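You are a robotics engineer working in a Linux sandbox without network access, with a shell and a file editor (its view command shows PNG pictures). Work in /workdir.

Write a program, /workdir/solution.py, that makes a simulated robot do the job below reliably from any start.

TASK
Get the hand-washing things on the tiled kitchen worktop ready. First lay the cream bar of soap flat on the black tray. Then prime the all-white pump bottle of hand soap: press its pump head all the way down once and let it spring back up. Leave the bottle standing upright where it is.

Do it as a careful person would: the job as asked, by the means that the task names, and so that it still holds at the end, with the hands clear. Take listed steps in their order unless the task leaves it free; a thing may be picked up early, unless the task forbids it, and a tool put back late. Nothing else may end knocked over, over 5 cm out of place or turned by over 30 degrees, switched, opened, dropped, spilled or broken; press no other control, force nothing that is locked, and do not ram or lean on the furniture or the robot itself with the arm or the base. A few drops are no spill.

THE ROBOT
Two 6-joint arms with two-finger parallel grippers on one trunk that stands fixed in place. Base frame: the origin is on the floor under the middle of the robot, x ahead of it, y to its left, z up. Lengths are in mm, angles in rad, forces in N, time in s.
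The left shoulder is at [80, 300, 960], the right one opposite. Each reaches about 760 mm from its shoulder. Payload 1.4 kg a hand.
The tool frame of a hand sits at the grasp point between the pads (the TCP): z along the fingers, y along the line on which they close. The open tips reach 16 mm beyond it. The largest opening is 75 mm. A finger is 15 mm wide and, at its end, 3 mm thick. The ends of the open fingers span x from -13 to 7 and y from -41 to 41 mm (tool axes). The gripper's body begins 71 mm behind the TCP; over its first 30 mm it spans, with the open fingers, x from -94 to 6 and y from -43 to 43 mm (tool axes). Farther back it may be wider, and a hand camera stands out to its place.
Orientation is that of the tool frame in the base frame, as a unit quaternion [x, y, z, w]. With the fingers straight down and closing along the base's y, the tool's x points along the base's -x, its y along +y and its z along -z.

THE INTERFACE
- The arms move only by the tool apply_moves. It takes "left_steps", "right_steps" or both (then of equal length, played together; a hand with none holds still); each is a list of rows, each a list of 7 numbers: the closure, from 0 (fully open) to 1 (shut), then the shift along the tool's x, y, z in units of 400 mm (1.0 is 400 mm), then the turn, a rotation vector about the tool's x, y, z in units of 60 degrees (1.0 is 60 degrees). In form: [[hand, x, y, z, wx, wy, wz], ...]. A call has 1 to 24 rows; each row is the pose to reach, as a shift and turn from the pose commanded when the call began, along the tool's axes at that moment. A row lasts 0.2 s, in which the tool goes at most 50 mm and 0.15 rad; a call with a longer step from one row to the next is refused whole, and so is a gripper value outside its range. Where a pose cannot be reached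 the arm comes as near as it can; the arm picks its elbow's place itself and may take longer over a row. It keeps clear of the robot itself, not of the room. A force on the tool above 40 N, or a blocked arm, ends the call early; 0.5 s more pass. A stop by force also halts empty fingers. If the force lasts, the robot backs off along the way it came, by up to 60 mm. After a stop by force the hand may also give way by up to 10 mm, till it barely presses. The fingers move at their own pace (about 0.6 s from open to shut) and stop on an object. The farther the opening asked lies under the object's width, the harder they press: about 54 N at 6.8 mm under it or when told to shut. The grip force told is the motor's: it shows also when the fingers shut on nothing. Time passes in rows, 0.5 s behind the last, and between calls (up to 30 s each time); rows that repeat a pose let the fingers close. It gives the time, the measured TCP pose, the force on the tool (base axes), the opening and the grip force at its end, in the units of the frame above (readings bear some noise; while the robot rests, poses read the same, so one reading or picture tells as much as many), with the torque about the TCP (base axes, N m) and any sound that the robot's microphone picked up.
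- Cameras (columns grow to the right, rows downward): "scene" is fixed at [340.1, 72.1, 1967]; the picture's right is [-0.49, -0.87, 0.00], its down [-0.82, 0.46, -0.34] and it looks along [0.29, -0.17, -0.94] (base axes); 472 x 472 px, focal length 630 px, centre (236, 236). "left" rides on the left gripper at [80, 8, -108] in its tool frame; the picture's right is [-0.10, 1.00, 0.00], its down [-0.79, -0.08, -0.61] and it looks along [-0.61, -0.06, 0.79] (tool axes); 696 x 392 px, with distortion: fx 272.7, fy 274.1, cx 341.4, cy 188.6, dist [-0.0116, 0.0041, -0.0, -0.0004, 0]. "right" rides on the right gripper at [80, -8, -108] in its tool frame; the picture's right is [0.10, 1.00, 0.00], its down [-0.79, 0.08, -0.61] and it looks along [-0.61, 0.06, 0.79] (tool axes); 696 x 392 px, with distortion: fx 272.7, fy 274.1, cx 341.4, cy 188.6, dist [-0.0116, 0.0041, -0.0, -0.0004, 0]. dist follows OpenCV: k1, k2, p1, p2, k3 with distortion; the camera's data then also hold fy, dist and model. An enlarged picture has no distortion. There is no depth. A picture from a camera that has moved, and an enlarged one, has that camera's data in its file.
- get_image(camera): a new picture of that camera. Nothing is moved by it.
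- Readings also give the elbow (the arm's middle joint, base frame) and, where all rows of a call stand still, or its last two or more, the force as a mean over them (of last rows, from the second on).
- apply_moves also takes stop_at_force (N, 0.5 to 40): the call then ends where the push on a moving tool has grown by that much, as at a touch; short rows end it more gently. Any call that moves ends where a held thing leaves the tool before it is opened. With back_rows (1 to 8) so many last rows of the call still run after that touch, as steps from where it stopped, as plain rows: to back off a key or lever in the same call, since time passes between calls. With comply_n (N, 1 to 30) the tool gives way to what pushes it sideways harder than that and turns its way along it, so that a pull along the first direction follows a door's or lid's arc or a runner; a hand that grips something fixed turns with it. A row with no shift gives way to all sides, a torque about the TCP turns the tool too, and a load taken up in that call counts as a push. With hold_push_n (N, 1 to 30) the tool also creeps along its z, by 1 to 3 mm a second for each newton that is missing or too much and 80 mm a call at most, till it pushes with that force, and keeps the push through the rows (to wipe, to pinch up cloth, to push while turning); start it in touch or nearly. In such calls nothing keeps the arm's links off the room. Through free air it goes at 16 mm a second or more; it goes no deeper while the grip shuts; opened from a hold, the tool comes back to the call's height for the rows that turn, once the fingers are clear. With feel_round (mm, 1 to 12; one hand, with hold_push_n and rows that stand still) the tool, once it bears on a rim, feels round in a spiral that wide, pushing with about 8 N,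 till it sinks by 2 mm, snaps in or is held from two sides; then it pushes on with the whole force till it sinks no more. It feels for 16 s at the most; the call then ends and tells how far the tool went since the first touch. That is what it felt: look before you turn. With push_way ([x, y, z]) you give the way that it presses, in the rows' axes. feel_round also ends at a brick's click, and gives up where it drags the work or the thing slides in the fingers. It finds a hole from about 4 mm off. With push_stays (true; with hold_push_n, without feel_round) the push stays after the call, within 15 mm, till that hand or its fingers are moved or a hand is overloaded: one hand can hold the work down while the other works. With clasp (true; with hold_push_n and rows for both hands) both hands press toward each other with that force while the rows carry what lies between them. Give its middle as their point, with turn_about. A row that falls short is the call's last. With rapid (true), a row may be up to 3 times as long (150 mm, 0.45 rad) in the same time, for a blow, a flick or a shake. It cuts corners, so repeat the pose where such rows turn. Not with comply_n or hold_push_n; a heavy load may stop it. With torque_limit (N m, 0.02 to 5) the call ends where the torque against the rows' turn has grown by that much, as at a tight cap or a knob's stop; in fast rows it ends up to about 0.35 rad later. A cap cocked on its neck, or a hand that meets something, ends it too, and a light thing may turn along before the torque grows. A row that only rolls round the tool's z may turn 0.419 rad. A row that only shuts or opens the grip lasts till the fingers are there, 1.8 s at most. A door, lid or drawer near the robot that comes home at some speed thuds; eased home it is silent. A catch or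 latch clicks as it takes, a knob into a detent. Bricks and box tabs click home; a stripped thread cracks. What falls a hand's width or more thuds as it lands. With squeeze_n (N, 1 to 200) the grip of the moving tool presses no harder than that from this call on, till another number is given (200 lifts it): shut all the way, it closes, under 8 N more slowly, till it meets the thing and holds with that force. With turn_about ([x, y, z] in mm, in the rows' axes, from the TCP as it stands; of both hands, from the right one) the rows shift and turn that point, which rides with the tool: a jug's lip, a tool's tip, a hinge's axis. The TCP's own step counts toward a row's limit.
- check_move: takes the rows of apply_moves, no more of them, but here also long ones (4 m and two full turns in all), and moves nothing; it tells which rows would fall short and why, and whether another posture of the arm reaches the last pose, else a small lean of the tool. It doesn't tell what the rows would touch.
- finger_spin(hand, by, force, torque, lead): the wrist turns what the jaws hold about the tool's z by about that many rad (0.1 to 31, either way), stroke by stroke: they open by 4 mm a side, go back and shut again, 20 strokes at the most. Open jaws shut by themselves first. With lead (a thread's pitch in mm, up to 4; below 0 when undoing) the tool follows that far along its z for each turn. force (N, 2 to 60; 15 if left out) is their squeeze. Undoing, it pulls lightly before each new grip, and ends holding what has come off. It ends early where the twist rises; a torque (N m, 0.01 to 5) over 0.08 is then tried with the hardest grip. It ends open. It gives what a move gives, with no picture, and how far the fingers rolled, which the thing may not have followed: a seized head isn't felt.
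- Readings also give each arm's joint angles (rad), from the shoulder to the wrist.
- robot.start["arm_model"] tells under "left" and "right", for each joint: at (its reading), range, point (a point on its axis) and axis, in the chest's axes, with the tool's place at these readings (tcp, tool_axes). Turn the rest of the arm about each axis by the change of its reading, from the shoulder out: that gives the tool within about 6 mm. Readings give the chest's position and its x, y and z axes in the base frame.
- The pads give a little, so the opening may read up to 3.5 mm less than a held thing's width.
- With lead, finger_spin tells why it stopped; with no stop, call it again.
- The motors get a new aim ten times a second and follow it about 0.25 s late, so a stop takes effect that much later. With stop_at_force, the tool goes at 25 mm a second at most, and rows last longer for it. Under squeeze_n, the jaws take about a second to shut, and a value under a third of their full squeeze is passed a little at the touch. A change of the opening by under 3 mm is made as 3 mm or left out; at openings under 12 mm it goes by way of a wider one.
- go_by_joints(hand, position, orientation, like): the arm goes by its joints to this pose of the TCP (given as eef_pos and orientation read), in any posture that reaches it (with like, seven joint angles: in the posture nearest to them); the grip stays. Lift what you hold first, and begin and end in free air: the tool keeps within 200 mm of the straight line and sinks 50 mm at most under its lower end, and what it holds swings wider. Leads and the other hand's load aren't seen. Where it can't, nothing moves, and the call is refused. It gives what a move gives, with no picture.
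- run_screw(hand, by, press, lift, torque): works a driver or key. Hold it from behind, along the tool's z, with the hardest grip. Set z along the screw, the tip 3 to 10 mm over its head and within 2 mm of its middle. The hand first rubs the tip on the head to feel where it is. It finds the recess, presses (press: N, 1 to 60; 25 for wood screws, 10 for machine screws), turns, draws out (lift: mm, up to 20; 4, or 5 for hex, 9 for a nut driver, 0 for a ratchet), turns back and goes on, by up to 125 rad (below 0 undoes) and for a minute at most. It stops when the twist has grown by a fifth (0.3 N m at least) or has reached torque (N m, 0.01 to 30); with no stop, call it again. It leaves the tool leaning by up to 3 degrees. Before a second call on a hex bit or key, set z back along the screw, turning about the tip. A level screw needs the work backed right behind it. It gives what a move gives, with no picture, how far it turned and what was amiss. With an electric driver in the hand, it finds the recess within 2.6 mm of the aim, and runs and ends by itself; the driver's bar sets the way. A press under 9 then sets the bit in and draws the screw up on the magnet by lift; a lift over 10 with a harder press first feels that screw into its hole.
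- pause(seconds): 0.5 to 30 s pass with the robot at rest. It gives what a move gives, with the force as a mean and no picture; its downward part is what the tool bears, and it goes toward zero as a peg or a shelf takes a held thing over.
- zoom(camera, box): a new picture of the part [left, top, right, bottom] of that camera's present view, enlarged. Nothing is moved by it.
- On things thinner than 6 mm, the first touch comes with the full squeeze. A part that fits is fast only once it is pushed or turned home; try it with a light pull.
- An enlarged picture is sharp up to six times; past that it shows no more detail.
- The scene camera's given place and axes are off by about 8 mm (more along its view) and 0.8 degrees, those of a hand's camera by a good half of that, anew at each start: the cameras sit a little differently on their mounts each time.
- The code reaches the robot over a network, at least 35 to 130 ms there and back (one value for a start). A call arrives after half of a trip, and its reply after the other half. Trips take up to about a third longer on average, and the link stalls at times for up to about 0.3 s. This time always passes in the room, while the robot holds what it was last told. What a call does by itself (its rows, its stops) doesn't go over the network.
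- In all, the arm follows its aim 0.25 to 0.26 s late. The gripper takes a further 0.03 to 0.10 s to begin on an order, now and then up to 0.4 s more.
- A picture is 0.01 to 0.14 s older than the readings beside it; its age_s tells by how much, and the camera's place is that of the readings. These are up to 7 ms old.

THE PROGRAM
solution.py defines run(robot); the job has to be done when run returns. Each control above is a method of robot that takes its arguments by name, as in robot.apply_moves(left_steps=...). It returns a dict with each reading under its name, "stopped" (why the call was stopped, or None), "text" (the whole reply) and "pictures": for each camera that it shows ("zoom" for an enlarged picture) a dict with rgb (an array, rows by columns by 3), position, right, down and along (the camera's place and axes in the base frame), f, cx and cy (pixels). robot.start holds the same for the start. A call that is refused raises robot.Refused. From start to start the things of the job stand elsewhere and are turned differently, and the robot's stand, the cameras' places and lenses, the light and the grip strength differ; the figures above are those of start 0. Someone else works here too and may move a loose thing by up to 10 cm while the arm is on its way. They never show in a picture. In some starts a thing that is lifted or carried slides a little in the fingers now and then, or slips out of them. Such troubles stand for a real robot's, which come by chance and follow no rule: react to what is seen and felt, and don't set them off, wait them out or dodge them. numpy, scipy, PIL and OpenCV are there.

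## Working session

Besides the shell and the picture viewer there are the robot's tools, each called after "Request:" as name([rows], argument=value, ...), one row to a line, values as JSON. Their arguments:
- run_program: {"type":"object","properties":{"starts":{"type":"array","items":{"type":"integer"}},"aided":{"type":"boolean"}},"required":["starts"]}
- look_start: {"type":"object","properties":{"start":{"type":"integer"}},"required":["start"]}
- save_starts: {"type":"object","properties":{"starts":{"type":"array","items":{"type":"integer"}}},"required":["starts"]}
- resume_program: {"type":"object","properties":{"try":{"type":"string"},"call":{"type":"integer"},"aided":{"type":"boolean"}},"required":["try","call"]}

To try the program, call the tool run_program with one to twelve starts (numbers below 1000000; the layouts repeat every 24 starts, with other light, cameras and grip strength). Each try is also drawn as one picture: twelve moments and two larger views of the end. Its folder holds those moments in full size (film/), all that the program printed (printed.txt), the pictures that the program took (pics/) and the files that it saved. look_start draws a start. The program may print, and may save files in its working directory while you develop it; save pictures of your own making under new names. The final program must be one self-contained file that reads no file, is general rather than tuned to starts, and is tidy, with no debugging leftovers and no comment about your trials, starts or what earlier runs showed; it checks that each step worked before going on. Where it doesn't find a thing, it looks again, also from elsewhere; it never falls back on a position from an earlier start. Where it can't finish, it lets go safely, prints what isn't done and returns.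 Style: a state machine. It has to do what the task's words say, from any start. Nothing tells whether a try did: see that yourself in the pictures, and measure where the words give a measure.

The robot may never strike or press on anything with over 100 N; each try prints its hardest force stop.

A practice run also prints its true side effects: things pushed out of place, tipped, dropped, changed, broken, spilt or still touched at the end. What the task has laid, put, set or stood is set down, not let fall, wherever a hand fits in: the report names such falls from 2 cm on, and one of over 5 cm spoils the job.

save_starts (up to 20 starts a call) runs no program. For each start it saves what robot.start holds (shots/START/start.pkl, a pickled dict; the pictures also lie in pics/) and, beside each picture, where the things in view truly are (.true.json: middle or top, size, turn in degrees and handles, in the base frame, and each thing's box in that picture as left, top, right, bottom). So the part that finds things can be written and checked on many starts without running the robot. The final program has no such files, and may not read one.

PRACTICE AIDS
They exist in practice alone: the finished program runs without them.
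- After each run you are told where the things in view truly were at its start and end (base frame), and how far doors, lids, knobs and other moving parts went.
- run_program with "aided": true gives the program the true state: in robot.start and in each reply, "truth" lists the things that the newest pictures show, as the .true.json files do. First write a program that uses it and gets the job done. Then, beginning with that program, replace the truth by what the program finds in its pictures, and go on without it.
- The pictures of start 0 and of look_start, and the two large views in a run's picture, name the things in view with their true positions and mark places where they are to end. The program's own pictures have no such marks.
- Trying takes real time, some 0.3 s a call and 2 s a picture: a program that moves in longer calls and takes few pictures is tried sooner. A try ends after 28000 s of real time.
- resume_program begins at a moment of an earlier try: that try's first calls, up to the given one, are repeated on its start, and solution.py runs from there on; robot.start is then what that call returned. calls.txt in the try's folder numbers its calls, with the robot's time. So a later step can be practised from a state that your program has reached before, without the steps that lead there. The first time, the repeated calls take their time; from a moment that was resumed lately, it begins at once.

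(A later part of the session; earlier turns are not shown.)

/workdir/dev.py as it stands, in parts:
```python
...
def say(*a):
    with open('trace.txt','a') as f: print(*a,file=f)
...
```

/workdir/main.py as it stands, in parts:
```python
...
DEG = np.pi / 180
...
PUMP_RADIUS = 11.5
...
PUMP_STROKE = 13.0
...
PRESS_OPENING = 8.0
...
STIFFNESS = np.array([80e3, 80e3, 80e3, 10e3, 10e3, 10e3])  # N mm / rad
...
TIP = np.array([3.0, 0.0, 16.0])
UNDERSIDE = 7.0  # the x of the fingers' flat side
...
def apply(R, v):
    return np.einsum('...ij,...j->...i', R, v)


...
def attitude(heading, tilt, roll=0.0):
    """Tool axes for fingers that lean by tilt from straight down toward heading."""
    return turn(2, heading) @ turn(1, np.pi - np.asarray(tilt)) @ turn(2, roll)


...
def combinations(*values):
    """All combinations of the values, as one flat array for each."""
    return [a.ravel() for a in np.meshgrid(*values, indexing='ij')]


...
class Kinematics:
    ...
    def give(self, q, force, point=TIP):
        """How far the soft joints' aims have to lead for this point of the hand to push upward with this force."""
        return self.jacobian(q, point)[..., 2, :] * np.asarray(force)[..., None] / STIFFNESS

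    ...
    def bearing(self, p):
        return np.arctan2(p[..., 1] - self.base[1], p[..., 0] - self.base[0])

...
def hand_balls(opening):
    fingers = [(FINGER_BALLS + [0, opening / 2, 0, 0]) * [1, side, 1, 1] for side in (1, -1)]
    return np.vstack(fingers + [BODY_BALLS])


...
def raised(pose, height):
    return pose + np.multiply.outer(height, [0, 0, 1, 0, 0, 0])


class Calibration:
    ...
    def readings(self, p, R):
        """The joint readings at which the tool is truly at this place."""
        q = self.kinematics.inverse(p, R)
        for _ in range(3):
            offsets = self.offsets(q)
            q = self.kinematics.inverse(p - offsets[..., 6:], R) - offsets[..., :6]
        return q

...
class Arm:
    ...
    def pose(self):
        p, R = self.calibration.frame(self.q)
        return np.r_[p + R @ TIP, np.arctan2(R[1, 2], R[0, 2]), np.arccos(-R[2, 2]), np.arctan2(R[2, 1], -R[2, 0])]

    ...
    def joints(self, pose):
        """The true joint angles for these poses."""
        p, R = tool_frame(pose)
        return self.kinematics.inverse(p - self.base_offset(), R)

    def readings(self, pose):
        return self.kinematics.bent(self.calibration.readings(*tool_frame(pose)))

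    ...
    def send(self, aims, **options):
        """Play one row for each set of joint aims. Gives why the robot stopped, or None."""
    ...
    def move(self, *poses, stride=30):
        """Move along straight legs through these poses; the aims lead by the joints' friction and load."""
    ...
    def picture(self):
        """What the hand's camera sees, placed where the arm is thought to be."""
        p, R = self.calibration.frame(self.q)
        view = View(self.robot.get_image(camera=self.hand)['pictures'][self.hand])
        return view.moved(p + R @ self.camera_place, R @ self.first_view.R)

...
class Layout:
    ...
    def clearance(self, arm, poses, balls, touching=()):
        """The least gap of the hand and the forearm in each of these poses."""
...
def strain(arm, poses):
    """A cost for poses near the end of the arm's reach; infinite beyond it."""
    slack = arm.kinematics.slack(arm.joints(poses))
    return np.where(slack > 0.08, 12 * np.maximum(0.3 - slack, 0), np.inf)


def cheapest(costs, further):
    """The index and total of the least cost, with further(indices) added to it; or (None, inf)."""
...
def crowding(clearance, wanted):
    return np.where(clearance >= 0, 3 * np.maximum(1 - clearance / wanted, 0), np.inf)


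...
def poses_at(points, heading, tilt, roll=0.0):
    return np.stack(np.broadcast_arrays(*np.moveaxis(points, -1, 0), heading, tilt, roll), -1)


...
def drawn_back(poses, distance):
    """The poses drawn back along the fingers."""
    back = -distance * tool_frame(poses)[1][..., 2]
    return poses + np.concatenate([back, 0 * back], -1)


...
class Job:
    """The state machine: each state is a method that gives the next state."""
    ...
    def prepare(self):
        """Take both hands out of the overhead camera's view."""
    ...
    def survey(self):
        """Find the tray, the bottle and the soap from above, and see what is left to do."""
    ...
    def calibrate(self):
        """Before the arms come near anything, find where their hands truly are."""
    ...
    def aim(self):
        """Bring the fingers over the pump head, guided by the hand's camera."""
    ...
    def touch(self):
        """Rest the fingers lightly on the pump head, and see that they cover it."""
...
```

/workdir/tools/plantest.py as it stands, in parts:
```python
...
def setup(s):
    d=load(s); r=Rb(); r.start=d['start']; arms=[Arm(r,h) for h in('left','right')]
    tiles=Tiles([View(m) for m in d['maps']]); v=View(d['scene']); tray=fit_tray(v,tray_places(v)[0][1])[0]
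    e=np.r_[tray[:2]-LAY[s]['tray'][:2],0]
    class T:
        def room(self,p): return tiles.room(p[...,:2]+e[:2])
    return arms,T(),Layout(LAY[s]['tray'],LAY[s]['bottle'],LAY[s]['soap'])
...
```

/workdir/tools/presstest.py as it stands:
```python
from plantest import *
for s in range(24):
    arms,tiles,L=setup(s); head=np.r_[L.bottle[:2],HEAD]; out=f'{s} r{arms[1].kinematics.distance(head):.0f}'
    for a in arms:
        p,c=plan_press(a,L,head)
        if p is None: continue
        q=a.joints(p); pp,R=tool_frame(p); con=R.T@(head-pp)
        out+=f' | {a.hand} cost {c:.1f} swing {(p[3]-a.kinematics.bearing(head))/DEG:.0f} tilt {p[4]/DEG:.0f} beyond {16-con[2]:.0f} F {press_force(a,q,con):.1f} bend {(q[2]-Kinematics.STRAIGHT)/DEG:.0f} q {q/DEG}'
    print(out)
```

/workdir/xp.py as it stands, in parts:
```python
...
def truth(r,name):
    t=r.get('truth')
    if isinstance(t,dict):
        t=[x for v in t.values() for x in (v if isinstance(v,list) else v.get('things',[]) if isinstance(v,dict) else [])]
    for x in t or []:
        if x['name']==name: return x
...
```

```bash
cd /workdir/tools; cat plantest.py | head -60; python3 presstest.py 2>&1 | cut -c1-200; cat ../runs/031_start2/solution.py; cat ed.py
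```

```text
import sys,time,pickle; sys.path[:0]=['/workdir','/workdir/tools']
from main import *; from data import *; from mont import *
np.set_printoptions(precision=0,suppress=True,linewidth=200)
LAY=pickle.load(open('/workdir/tools/layouts.pkl','rb'))
class Rb: pass
D=np.array([1,1,1/DEG]); P6=np.array([1,1,1,1/DEG,1/DEG,1/DEG])
def setup(s):
    d=load(s); r=Rb(); r.start=d['start']; arms=[Arm(r,h) for h in('left','right')]
    tiles=Tiles([View(m) for m in d['maps']]); v=View(d['scene']); tray=fit_tray(v,tray_places(v)[0][1])[0]
    e=np.r_[tray[:2]-LAY[s]['tray'][:2],0]
    class T:
        def room(self,p): return tiles.room(p[...,:2]+e[:2])
    return arms,T(),Layout(LAY[s]['tray'],LAY[s]['bottle'],LAY[s]['soap'])
if __name__=='__main__':
  for s in map(int,sys.argv[1:]) if sys.argv[1:] else range(24):
    arms,tiles,L=setup(s); t=time.time(); out=f'{s}: '
    for it in range(9):
        try: H=Handiness(arms,L,tiles)
        except Trouble as e: out+=str(e); break
        if it==0: out+='placers '+''.join(a.hand[0] for a in H.placers)+' room %.0f '%H.room(L.soap)
        G=[(c,a,h,p) for a in arms for h in HOLDS for p,c in [plan_grasp(a,L,h)] if p is not None]
        F=sorted([(c+c2,c,a.hand,h,pp,pl) for c,a,h,p in G if a in H.placers for pp,pl,c2 in [plan_put_on_tray(a,L,h)] if pp is not None],key=lambda x:x[0])
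        if F:
            c,c1,hand,h,pp,pl=F[0]; out+=f'| {hand[0]} tray {c1:.1f}+{c-c1:.1f} t{h.tilt/DEG:.0f}->{pp[4]/DEG:.0f} z{pp[2]:.0f}'; break
        if G:
            c,a,h,p=min(G,key=lambda x:x[0]); pp,pl,c2=plan_put_on_tiles(a,L,h,H)
            if pp is not None: out+=f'| {a.hand[0]} relay {c:.1f}+{c2:.1f} {pl*D}'; L.soap=pl; continue
        f,l,c,a=min([(*plan_push(a,L,H),a) for a in arms],key=lambda x:x[2])
        if f is None: out+='| no push'; break
        n=np.linalg.norm((l-f)[:2]); w=(l-f)[None,:2]/n; ce,ra=footprint(f[None]); h0=H(L.soap,arms)
        L.soap=slide(L.soap,ce,ra,w,0.4,int(round(n/PUSH_STEP)))[0,-1]
        out+=f'| {a.hand[0]} push t{f[4]/DEG:.0f} {n:.0f}mm {h0:.0f}->{H(L.soap,arms):.0f} '
    print(out,'%.1fs'%(time.time()-t))
  print(H.reach)
0 r688 | right cost 4.4 swing 35 tilt 92 beyond 28 F 23.7 bend 34 q [  3.  57.  48. -18. -44.   2.]
1 r666 | right cost 1.3 swing 45 tilt 90 beyond 20 F 27.0 bend 35 q [  0.  55.  49. -14. -57.   0.]
2 r587 | right cost 0.8 swing -45 tilt 88 beyond 30 F 27.0 bend 68 q [ 12.  35.  81. -23.  57.   3.]
3 r588 | right cost 0.8 swing -45 tilt 88 beyond 30 F 27.0 bend 67 q [ 16.  36.  81. -23.  57.   3.]
4 r605 | right cost 0.8 swing -45 tilt 88 beyond 30 F 27.0 bend 61 q [ 18.  39.  75. -20.  57.   3.]
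5 r663 | left cost 14.1 swing 0 tilt 94 beyond 10 F 17.7 bend 25 q [-33.  63.  39. -15.   0.  -0.] | right cost 1.0 swing -45 tilt 90 beyond 26 F 27.0 bend 35 q [ 28.  55.  49. -14.  56.  -0.]
6 r534 | left cost 6.8 swing 20 tilt 90 beyond 28 F 20.6 bend 35 q [-48.  56.  48. -14. -25.   0.] | right cost 0.7 swing -40 tilt 88 beyond 34 F 27.0 bend 87 q [ 26.  23. 101. -30.  52.   3.]
7 r656 | right cost 0.8 swing -45 tilt 88 beyond 30 F 27.0 bend 35 q [24. 54. 49. -9. 56.  3.]
8 r595 | right cost 0.8 swing -45 tilt 88 beyond 30 F 27.0 bend 65 q [ 18.  37.  78. -22.  57.   3.]
9 r594 | left cost 17.3 swing 0 tilt 96 beyond 2 F 17.1 bend 24 q [-40.  64.  37. -18.   0.   0.] | right cost 0.8 swing -45 tilt 88 beyond 30 F 27.0 bend 65 q [ 22.  37.  79. -22.  57.   3.]
10 r597 | right cost 0.8 swing -45 tilt 88 beyond 30 F 27.0 bend 64 q [ 18.  38.  78. -22.  57.   3.]
11 r631 | right cost 0.8 swing -45 tilt 88 beyond 30 F 27.0 bend 49 q [ 19.  46.  63. -16.  56.   3.]
12 r628 | left cost 11.5 swing 0 tilt 94 beyond 16 F 18.1 bend 31 q [-35.  60.  45. -18.   0.   0.] | right cost 0.8 swing -45 tilt 88 beyond 30 F 27.0 bend 51 q [ 27.  45.  64. -16.  56.   3.]
13 r604 | left cost 7.5 swing -10 tilt 90 beyond 28 F 19.6 bend 35 q [-33.  55.  49. -14.  13.  -0.] | right cost 0.8 swing 45 tilt 88 beyond 30 F 27.0 bend 61 q [  5.  39.  75. -21. -57.  -3.]
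14 r714 | right cost 7.5 swing -10 tilt 90 beyond 28 F 19.6 bend 35 q [ 18.  55.  49. -14.  13.  -0.]
15 r689 | right cost 4.7 swing -35 tilt 92 beyond 26 F 23.5 bend 34 q [ 24.  57.  48. -18.  44.  -2.]
16 r691 | right cost 4.9 swing 35 tilt 92 beyond 24 F 23.4 bend 34 q [ -0.  57.  48. -18. -44.   2.]
17 r713 | right cost 7.4 swing 10 tilt 90 beyond 30 F 19.8 bend 35 q [  8.  55.  49. -14. -13.   0.]
18 r543 | right cost 0.8 swing 40 tilt 88 beyond 34 F 26.9 bend 85 q [-10.  24.  98. -30. -52.  -3.]
19 r602 | left cost 1.2 swing 45 tilt 90 beyond 22 F 27.0 bend 35 q [-45.  55.  49. -14. -57.   0.] | right cost 0.8 swing 45 tilt 88 beyond 30 F 27.0 bend 62 q [ 11.  39.  76. -21. -57.  -3.]
20 r753 | left cost 17.0 swing 0 tilt 96 beyond 2 F 17.1 bend 25 q [-24.  64.  39. -18.  -0.   0.] | right cost 13.5 swing 0 tilt 94 beyond 12 F 17.8 bend 26 q [ 22.  62.  39. -16.   0.   0.]
21 r531 | left cost 14.2 swing 0 tilt 94 beyond 10 F 17.7 bend 25 q [-46.  63.  38. -15.  -0.   0.] | right cost 0.7 swing -40 tilt 88 beyond 34 F 27.0 bend 88 q [ 19.  22. 102. -31.  53.   3.]
22 r755 | right cost 14.0 swing 0 tilt 94 beyond 10 F 17.7 bend 26 q [  9.  62.  39. -16.   0.  -0.]
23 r680 | right cost 3.2 swing -40 tilt 92 beyond 26 F 25.2 bend 34 q [ 24.  57.  48. -18.  50.  -2.]
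import sys
sys.path.insert(0,'/workdir')
import dev,pickle,main
from main import *
def exp(robot):
    J=Job(robot); J.prepare(); J.survey(); J.calibrate(); J.aim()
    arm,(pose,head)=J.arm,J.goal; K=arm.kinematics
    pose=pose+np.r_[8*level(pose[3]),0,0,0]
    def show(tag):
        r=robot.last; f=r.get('right_mean force') or r['right_force']; st=r['stopped']
        arm.picture(); dev.say('M',tag,bool(st),np.round((arm.pose()-pose)*dev.P6,1)[[0,2,4]].tolist(),f,robot.truth['hand soap pump'].get('now'),robot.truth['hand soap bottle'].get('tilt'))
    dev.say('tilt',pose[4]/DEG,'r',K.distance(head))
    arm.move(raised(pose,20),stride=10); arm.move(raised(pose,6),stride=5)
    resting=arm.readings(pose); arm.follow([resting+K.give(resting,-2.5)],8); show('touch')
    touch=arm.pose(); pt=np.array([7,0,0])
    def go(F,tag):
        F=np.array(F,float); sunk=arm.readings(raised(touch,-np.clip(F-3,0,13))); arm.send(sunk+K.give(sunk,-F,pt)); show(tag)
    for k in range(2):
        go([1.5,1.5,1.5,3.2,5,5,5,5],'up5'); go([7,9,9,9,7,5,5,5,5],'down5'); go([3,3,3,3],'down3')
    go([1.5],'off'); arm.move(raised(arm.pose(),30),stride=10)
def run(robot):
    dev.run(robot,exp)
def sub(path, old, new):
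    path='/workdir/parts/'+{1:'p1_base',2:'p2_vision',3:'p3_tiles',4:'p4_arm',5:'p5_plan',6:'p6_job'}[path]+'.py' if isinstance(path,int) else path
    s=open(path).read()
    assert s.count(old)==1, (path, s.count(old), old)
    open(path,'w').write(s.replace(old,new))
def cut(path, first, nxt, new):
    """replace from the text `first` up to (not including) `nxt`"""
    path='/workdir/parts/'+{1:'p1_base',2:'p2_vision',3:'p3_tiles',4:'p4_arm',5:'p5_plan',6:'p6_job'}[path]+'.py' if isinstance(path,int) else path
    s=open(path).read()
    assert s.count(first)==1, (path, s.count(first), first)
    a=s.index(first); b=len(s) if nxt is None else s.index(nxt,a+1)
    open(path,'w').write(s[:a]+new+s[b:])
```

```bash
cd /workdir; cat > solution.py <<'E'
import sys
sys.path.insert(0,'/workdir')
import dev,pickle,main
from main import *
def plan(arm, layout, head):
    swing, tilt, beyond = combinations(np.arange(-80, 81, 2), [88], [26])
    contact = np.c_[np.full(len(tilt), UNDERSIDE), 0 * tilt, TIP[2] - beyond]
    heading = arm.kinematics.bearing(head) + swing * DEG
    poses = poses_at(head + apply(attitude(heading, tilt * DEG), TIP - contact), heading, tilt * DEG)
    poses = raised(poses, PUMP_RADIUS * np.abs(tilt - 90) * DEG)
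    costs=np.abs(np.abs(arm.joints(poses)[:,4])-77*DEG)*10+np.where(np.isfinite(strain(arm,poses)),0,np.inf)
    balls = hand_balls(PRESS_OPENING)
    def further(k):
        stops = raised(poses[k], -PUMP_STROKE), raised(drawn_back(poses[k], 110), 15)
        gaps = [layout.clearance(arm, stop, balls, ['pump']) for stop in stops]
        return crowding(np.min(gaps, 0), 15) + np.where(np.isfinite(strain(arm, stops[1])),0,np.inf)
    best, cost = cheapest(costs, further)
    return (None if best is None else poses[best]), cost
main.plan_press=plan
def exp(robot):
    J=Job(robot); J.prepare(); J.survey(); J.calibrate(); J.aim(); J.touch()
    arm=J.arm; K=arm.kinematics; touch=arm.pose(); c=J.pump.contact; h=arm.hand
    lever=abs(K.give(arm.q,1.0,c)[3])*10e3
    dev.say('lever',lever,arm.q/DEG)
    def go(F,tag):
        F=np.array(F,float); sunk=arm.readings(raised(touch,-np.clip((F-2.5)*0.8,0,13))); st=arm.send(sunk+K.give(sunk,-F,c))
        r=robot.last; f=r.get(h+'_mean force') or r[h+'_force']; e=(arm.aim-arm.q)*STIFFNESS/(K.give(arm.q,-1.0,c)*STIFFNESS+1e-9)
        arm.picture(); dev.say('M',tag,F[-1].round(1),bool(st),np.round(e[1:4],1).tolist(),f,np.round((arm.pose()-touch)[2],1),robot.truth['hand soap pump'].get('now'),robot.truth['hand soap bottle'].get('tilt'))
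        return st
    top=min(0.135/abs(K.give(arm.q,1.0,c)[3]),16); prev=2.5
    for F in np.linspace(4,top,5):
        if go(np.r_[np.linspace(prev,F,4)[1:],F,F],'up'): return
        prev=F
    if go(np.r_[np.linspace(top,27,7)[1:],27,np.linspace(27,top,7)[1:],top,top],'back'): return
    for F in np.linspace(top,4,3)[1:]:
        if go(np.r_[np.linspace(prev,F,4)[1:],F,F],'down'): return
        prev=F
    go([2,1,1],'off'); arm.move(raised(arm.pose(),30),stride=10)
def run(robot):
    dev.run(robot,exp)
E
cd tools; python3 - <<'E'
from plantest import *
a,t,L=setup(6); print(a[1].kinematics.low/DEG,a[1].kinematics.high/DEG)
E
```

```text
[-148.  -88.   30.  -88.  -88. -118.] [173. 118. 175.  88.  88. 118.]
```

Request:
run_program(starts=[6,18,21], aided=true)

```text
start 6: the program ran to its end; ended at 105 s after 92 calls; force stops 0; side effects: none; picture: runs/034_start6/film.png
truly, at the start (base frame, mm): bar of soap middle [663.0, 4.0, 892.0], turned -63.0 degrees; tea tray top [630.0, -183.0, 886.0], turned 175.0 degrees; hand soap pump middle [589.0, -179.0, 1051.0], slid to -0.0 (shut 0.0, open 13.0); left burner knob middle [507.0, -430.0, 780.0], turned to 0.0 degrees (shut 0.0, open 150.0); hand soap bottle middle [580.0, -178.0, 958.0], turned 85.0 degrees; rear burner knob middle [507.0, -430.0, 700.0], turned to -0.0 degrees (shut 0.0, open 150.0); lacquer tray middle [630.0, -183.0, 890.0], turned 175.0 degrees; chopstick drawer middle [702.0, -61.0, 767.0], slid to 0.0 (shut 0.0, open 400.0); right sink cupboard door middle [523.0, 448.0, 505.0], turned to 0.0 degrees (shut 0.0, open 100.0); fish grill drawer middle [602.0, -655.0, 704.0], slid to 0.0 (shut 0.0, open 320.0)
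truly, at the end (base frame, mm): bar of soap middle [663.0, 4.0, 892.0], turned -63.0 degrees; tea tray top [630.0, -183.0, 886.0], turned 175.0 degrees; hand soap pump middle [589.0, -179.0, 1051.0], slid to -0.0 (shut 0.0, open 13.0); hand soap bottle middle [580.0, -178.0, 958.0], turned 85.0 degrees; lacquer tray middle [630.0, -183.0, 890.0], turned 175.0 degrees; chopstick drawer middle [702.0, -61.0, 767.0], slid to 0.0 (shut 0.0, open 400.0); left burner knob middle [507.0, -430.0, 780.0], turned to 0.0 degrees (shut 0.0, open 150.0)
truly, parts that move: hand soap pump slides from 0 (shut) to 13 (open) mm: -0 at the start, -0 to 8.8 on the way, -0 at the end; left burner knob turns from 0 (shut) to 150 (open) degrees: 0 at the start, 0 to 0 on the way, 0 at the end; rear burner knob turns from 0 (shut) to 150 (open) degrees: -0 at the start, -0 to -0 on the way, -0 at the end; chopstick drawer slides from 0 (shut) to 400 (open) mm: 0 at the start, 0 to 0 on the way, 0 at the end; right sink cupboard door turns from 0 (shut) to 100 (open) degrees: 0 at the start, 0 to 0 on the way, 0 at the end; fish grill drawer slides from 0 (shut) to 320 (open) mm: 0 at the start, 0 to 0 on the way, 0 at the end

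start 18: the program ran to its end; ended at 83 s after 77 calls; force stops 0; side effects: none; picture: runs/034_start18/film.png
truly, at the start (base frame, mm): bar of soap middle [627.0, -74.0, 892.0], turned -48.0 degrees; hand soap pump middle [612.0, -279.0, 1051.0], slid to -0.0 (shut 0.0, open 13.0); left burner knob middle [507.0, -430.0, 780.0], turned to 0.0 degrees (shut 0.0, open 150.0); hand soap bottle middle [603.0, -280.0, 958.0], turned 93.0 degrees; rear burner knob middle [507.0, -430.0, 700.0], turned to -0.0 degrees (shut 0.0, open 150.0); lacquer tray middle [653.0, -277.0, 890.0], turned -177.0 degrees; chopstick drawer middle [702.0, -61.0, 767.0], slid to 0.0 (shut 0.0, open 400.0); right sink cupboard door middle [523.0, 448.0, 505.0], turned to 0.0 degrees (shut 0.0, open 100.0); fish grill drawer middle [602.0, -655.0, 704.0], slid to 0.0 (shut 0.0, open 320.0)
truly, at the end (base frame, mm): bar of soap middle [627.0, -74.0, 892.0], turned -48.0 degrees; hand soap pump middle [612.0, -279.0, 1051.0], slid to -0.0 (shut 0.0, open 13.0); hand soap bottle middle [603.0, -280.0, 958.0], turned 93.0 degrees; lacquer tray middle [653.0, -277.0, 890.0], turned -177.0 degrees; chopstick drawer middle [702.0, -61.0, 767.0], slid to 0.0 (shut 0.0, open 400.0); rear burner knob middle [507.0, -430.0, 700.0], turned to -0.0 degrees (shut 0.0, open 150.0)
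truly, parts that move: hand soap pump slides from 0 (shut) to 13 (open) mm: -0 at the start, -0 to 8.9 on the way, -0 at the end; left burner knob turns from 0 (shut) to 150 (open) degrees: 0 at the start, 0 to 0 on the way, 0 at the end; rear burner knob turns from 0 (shut) to 150 (open) degrees: -0 at the start, -0 to -0 on the way, -0 at the end; chopstick drawer slides from 0 (shut) to 400 (open) mm: 0 at the start, 0 to 0 on the way, 0 at the end; right sink cupboard door turns from 0 (shut) to 100 (open) degrees: 0 at the start, 0 to 0 on the way, 0 at the end; fish grill drawer slides from 0 (shut) to 320 (open) mm: 0 at the start, 0 to 0 on the way, 0 at the end

start 21: the program ran to its end; ended at 88 s after 83 calls; force stops 0; side effects: none; picture: runs/034_start21/film.png
truly, at the start (base frame, mm): bar of soap middle [626.0, 120.0, 892.0], turned -63.0 degrees; tea tray top [633.0, -220.0, 886.0], turned -155.0 degrees; hand soap pump middle [596.0, -238.0, 1051.0], slid to -0.0 (shut 0.0, open 13.0); left burner knob middle [507.0, -430.0, 780.0], turned to -0.0 degrees (shut 0.0, open 150.0); hand soap bottle middle [588.0, -241.0, 958.0], turned 115.0 degrees; lacquer tray middle [633.0, -220.0, 890.0], turned -155.0 degrees; rear burner knob middle [507.0, -430.0, 700.0], turned to 0.0 degrees (shut 0.0, open 150.0); chopstick drawer middle [702.0, -61.0, 767.0], slid to 0.0 (shut 0.0, open 400.0); right sink cupboard door middle [523.0, 448.0, 505.0], turned to 0.0 degrees (shut 0.0, open 100.0); fish grill drawer middle [602.0, -655.0, 704.0], slid to 0.0 (shut 0.0, open 320.0)
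truly, at the end (base frame, mm): bar of soap middle [626.0, 120.0, 892.0], turned -63.0 degrees; tea tray top [633.0, -220.0, 886.0], turned -155.0 degrees; hand soap pump middle [596.0, -238.0, 1051.0], slid to -0.0 (shut 0.0, open 13.0); hand soap bottle middle [588.0, -241.0, 958.0], turned 115.0 degrees; lacquer tray middle [633.0, -220.0, 890.0], turned -155.0 degrees; chopstick drawer middle [702.0, -61.0, 767.0], slid to 0.0 (shut 0.0, open 400.0)
truly, parts that move: hand soap pump slides from 0 (shut) to 13 (open) mm: -0 at the start, -0 to 6.9 on the way, -0 at the end; left burner knob turns from 0 (shut) to 150 (open) degrees: -0 at the start, -0 to -0 on the way, -0 at the end; rear burner knob turns from 0 (shut) to 150 (open) degrees: 0 at the start, 0 to 0 on the way, 0 at the end; chopstick drawer slides from 0 (shut) to 400 (open) mm: 0 at the start, 0 to 0 on the way, 0 at the end; right sink cupboard door turns from 0 (shut) to 100 (open) degrees: 0 at the start, 0 to 0 on the way, 0 at the end; fish grill drawer slides from 0 (shut) to 320 (open) mm: 0 at the start, 0 to 0 on the way, 0 at the end
```

```bash
cd /workdir; for s in 6 18 21; do echo == $s; grep -E "^(M|lever)|STOP|TROUBLE|contact|Trace" runs/034_start$s/trace.txt; done
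```

```text
== 6
    64 contact [7.0, -7.7, 23.6] [7.4, -0.0, -10.0]
    69 contact [7.0, -3.6, -11.0] [7.4, -0.0, -10.0]
    73 contact [7.0, 0.0, -9.3] [7.4, -0.0, -10.0]
lever 123.80112084713882 [ 29.9  27.   93.4 -25.3  70.6   3.2]
M up 4.0 False [3.9, 5.1, 3.2] [-1.79, -1.27, 4.06] -1.1 1.8 0
M up 5.7 False [5.9, 5.6, 5.5] [0.4, 0.35, 5.94] -2.7 3.0 0
M up 7.5 False [7.4, 7.1, 6.6] [-3.34, -2.79, 5.6] -6.3 4.8 0
M up 9.2 False [9.0, 8.0, 9.1] [0.39, -0.03, 8.57] -7.8 5.9 0
M up 10.9 False [11.0, 10.2, 9.9] [-1.45, -2.06, 8.58] -9.2 7.7 0
M back 10.9 False [9.6, 8.8, 13.0] [-0.8, -0.4, 8.94] -10.9 8.8 0
M down 7.5 False [6.2, 6.5, 8.8] [-1.79, -0.94, 5.55] -6.9 6.0 0
M down 4.0 False [3.1, 3.6, 5.2] [-0.75, -0.51, 2.0] -2.6 3.4 0
M off 1.0 False [0.3, 1.0, 2.1] [-0.7, -0.1, 0.1] 0.1 1.4 0
== 18
    58 contact [7.0, -0.2, -9.4] [7.4, 0.0, -10.0]
lever 127.04536845878742 [-13.8  28.2  91.4 -25.7 -70.   -3.6]
M up 4.0 False [3.9, 4.7, 2.7] [-1.8, 0.57, 3.44] -2.8 1.7 0
M up 5.7 False [5.3, 5.9, 4.8] [-1.4, 0.62, 5.01] -4.7 3.5 0
M up 7.3 False [6.9, 7.4, 6.2] [-2.33, 0.37, 6.92] -6.9 4.7 0
M up 9.0 False [8.4, 9.1, 7.8] [-3.21, 1.05, 7.67] -8.7 6.1 0
M up 10.6 False [10.0, 9.5, 10.0] [-1.51, 0.71, 8.68] -11.5 7.7 0
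M back 10.6 False [8.9, 8.5, 12.2] [-1.94, 0.27, 8.29] -13.0 8.9 0
M down 7.3 False [5.7, 7.4, 7.5] [-0.36, -0.03, 5.31] -8.3 6.2 0
M down 4.0 False [2.4, 3.8, 5.1] [0.0, -0.37, 3.51] -4.6 3.1 0
M off 1.0 False [-0.1, 1.4, 2.5] [4.9, -0.7, 0.7] -0.0 1.0 0
== 21
    64 contact [7.0, 2.1, -5.7] [7.4, -0.0, -10.0]
lever 136.05940453704744 [ -9.   24.7  96.3 -27.8 -66.5  -3.9]
M up 4.0 False [3.9, 4.4, 3.5] [-1.82, 0.41, 3.58] -1.6 1.4 0
M up 5.5 False [5.3, 5.6, 5.0] [-0.14, 0.12, 5.06] -3.6 2.6 0
M up 7.0 False [6.9, 6.7, 6.7] [-0.18, 0.15, 6.96] -5.0 3.9 0
M up 8.4 False [8.2, 8.3, 8.0] [-1.6, 0.42, 7.73] -6.5 4.6 0
M up 9.9 False [9.6, 10.0, 9.2] [-0.3, -0.1, 10.3] -8.1 5.7 0
M back 9.9 False [9.2, 10.0, 9.6] [-0.1, 0.2, 8.37] -8.8 6.9 0
M down 7.0 False [6.2, 6.7, 7.1] [-0.29, -0.02, 5.98] -6.1 4.9 0
M down 4.0 False [3.6, 4.0, 4.0] [-1.46, 0.18, 2.37] -2.4 2.6 0
M off 1.0 False [1.0, 0.8, 2.2] [3.8, -1.2, 2.1] 1.9 0.2 0
```

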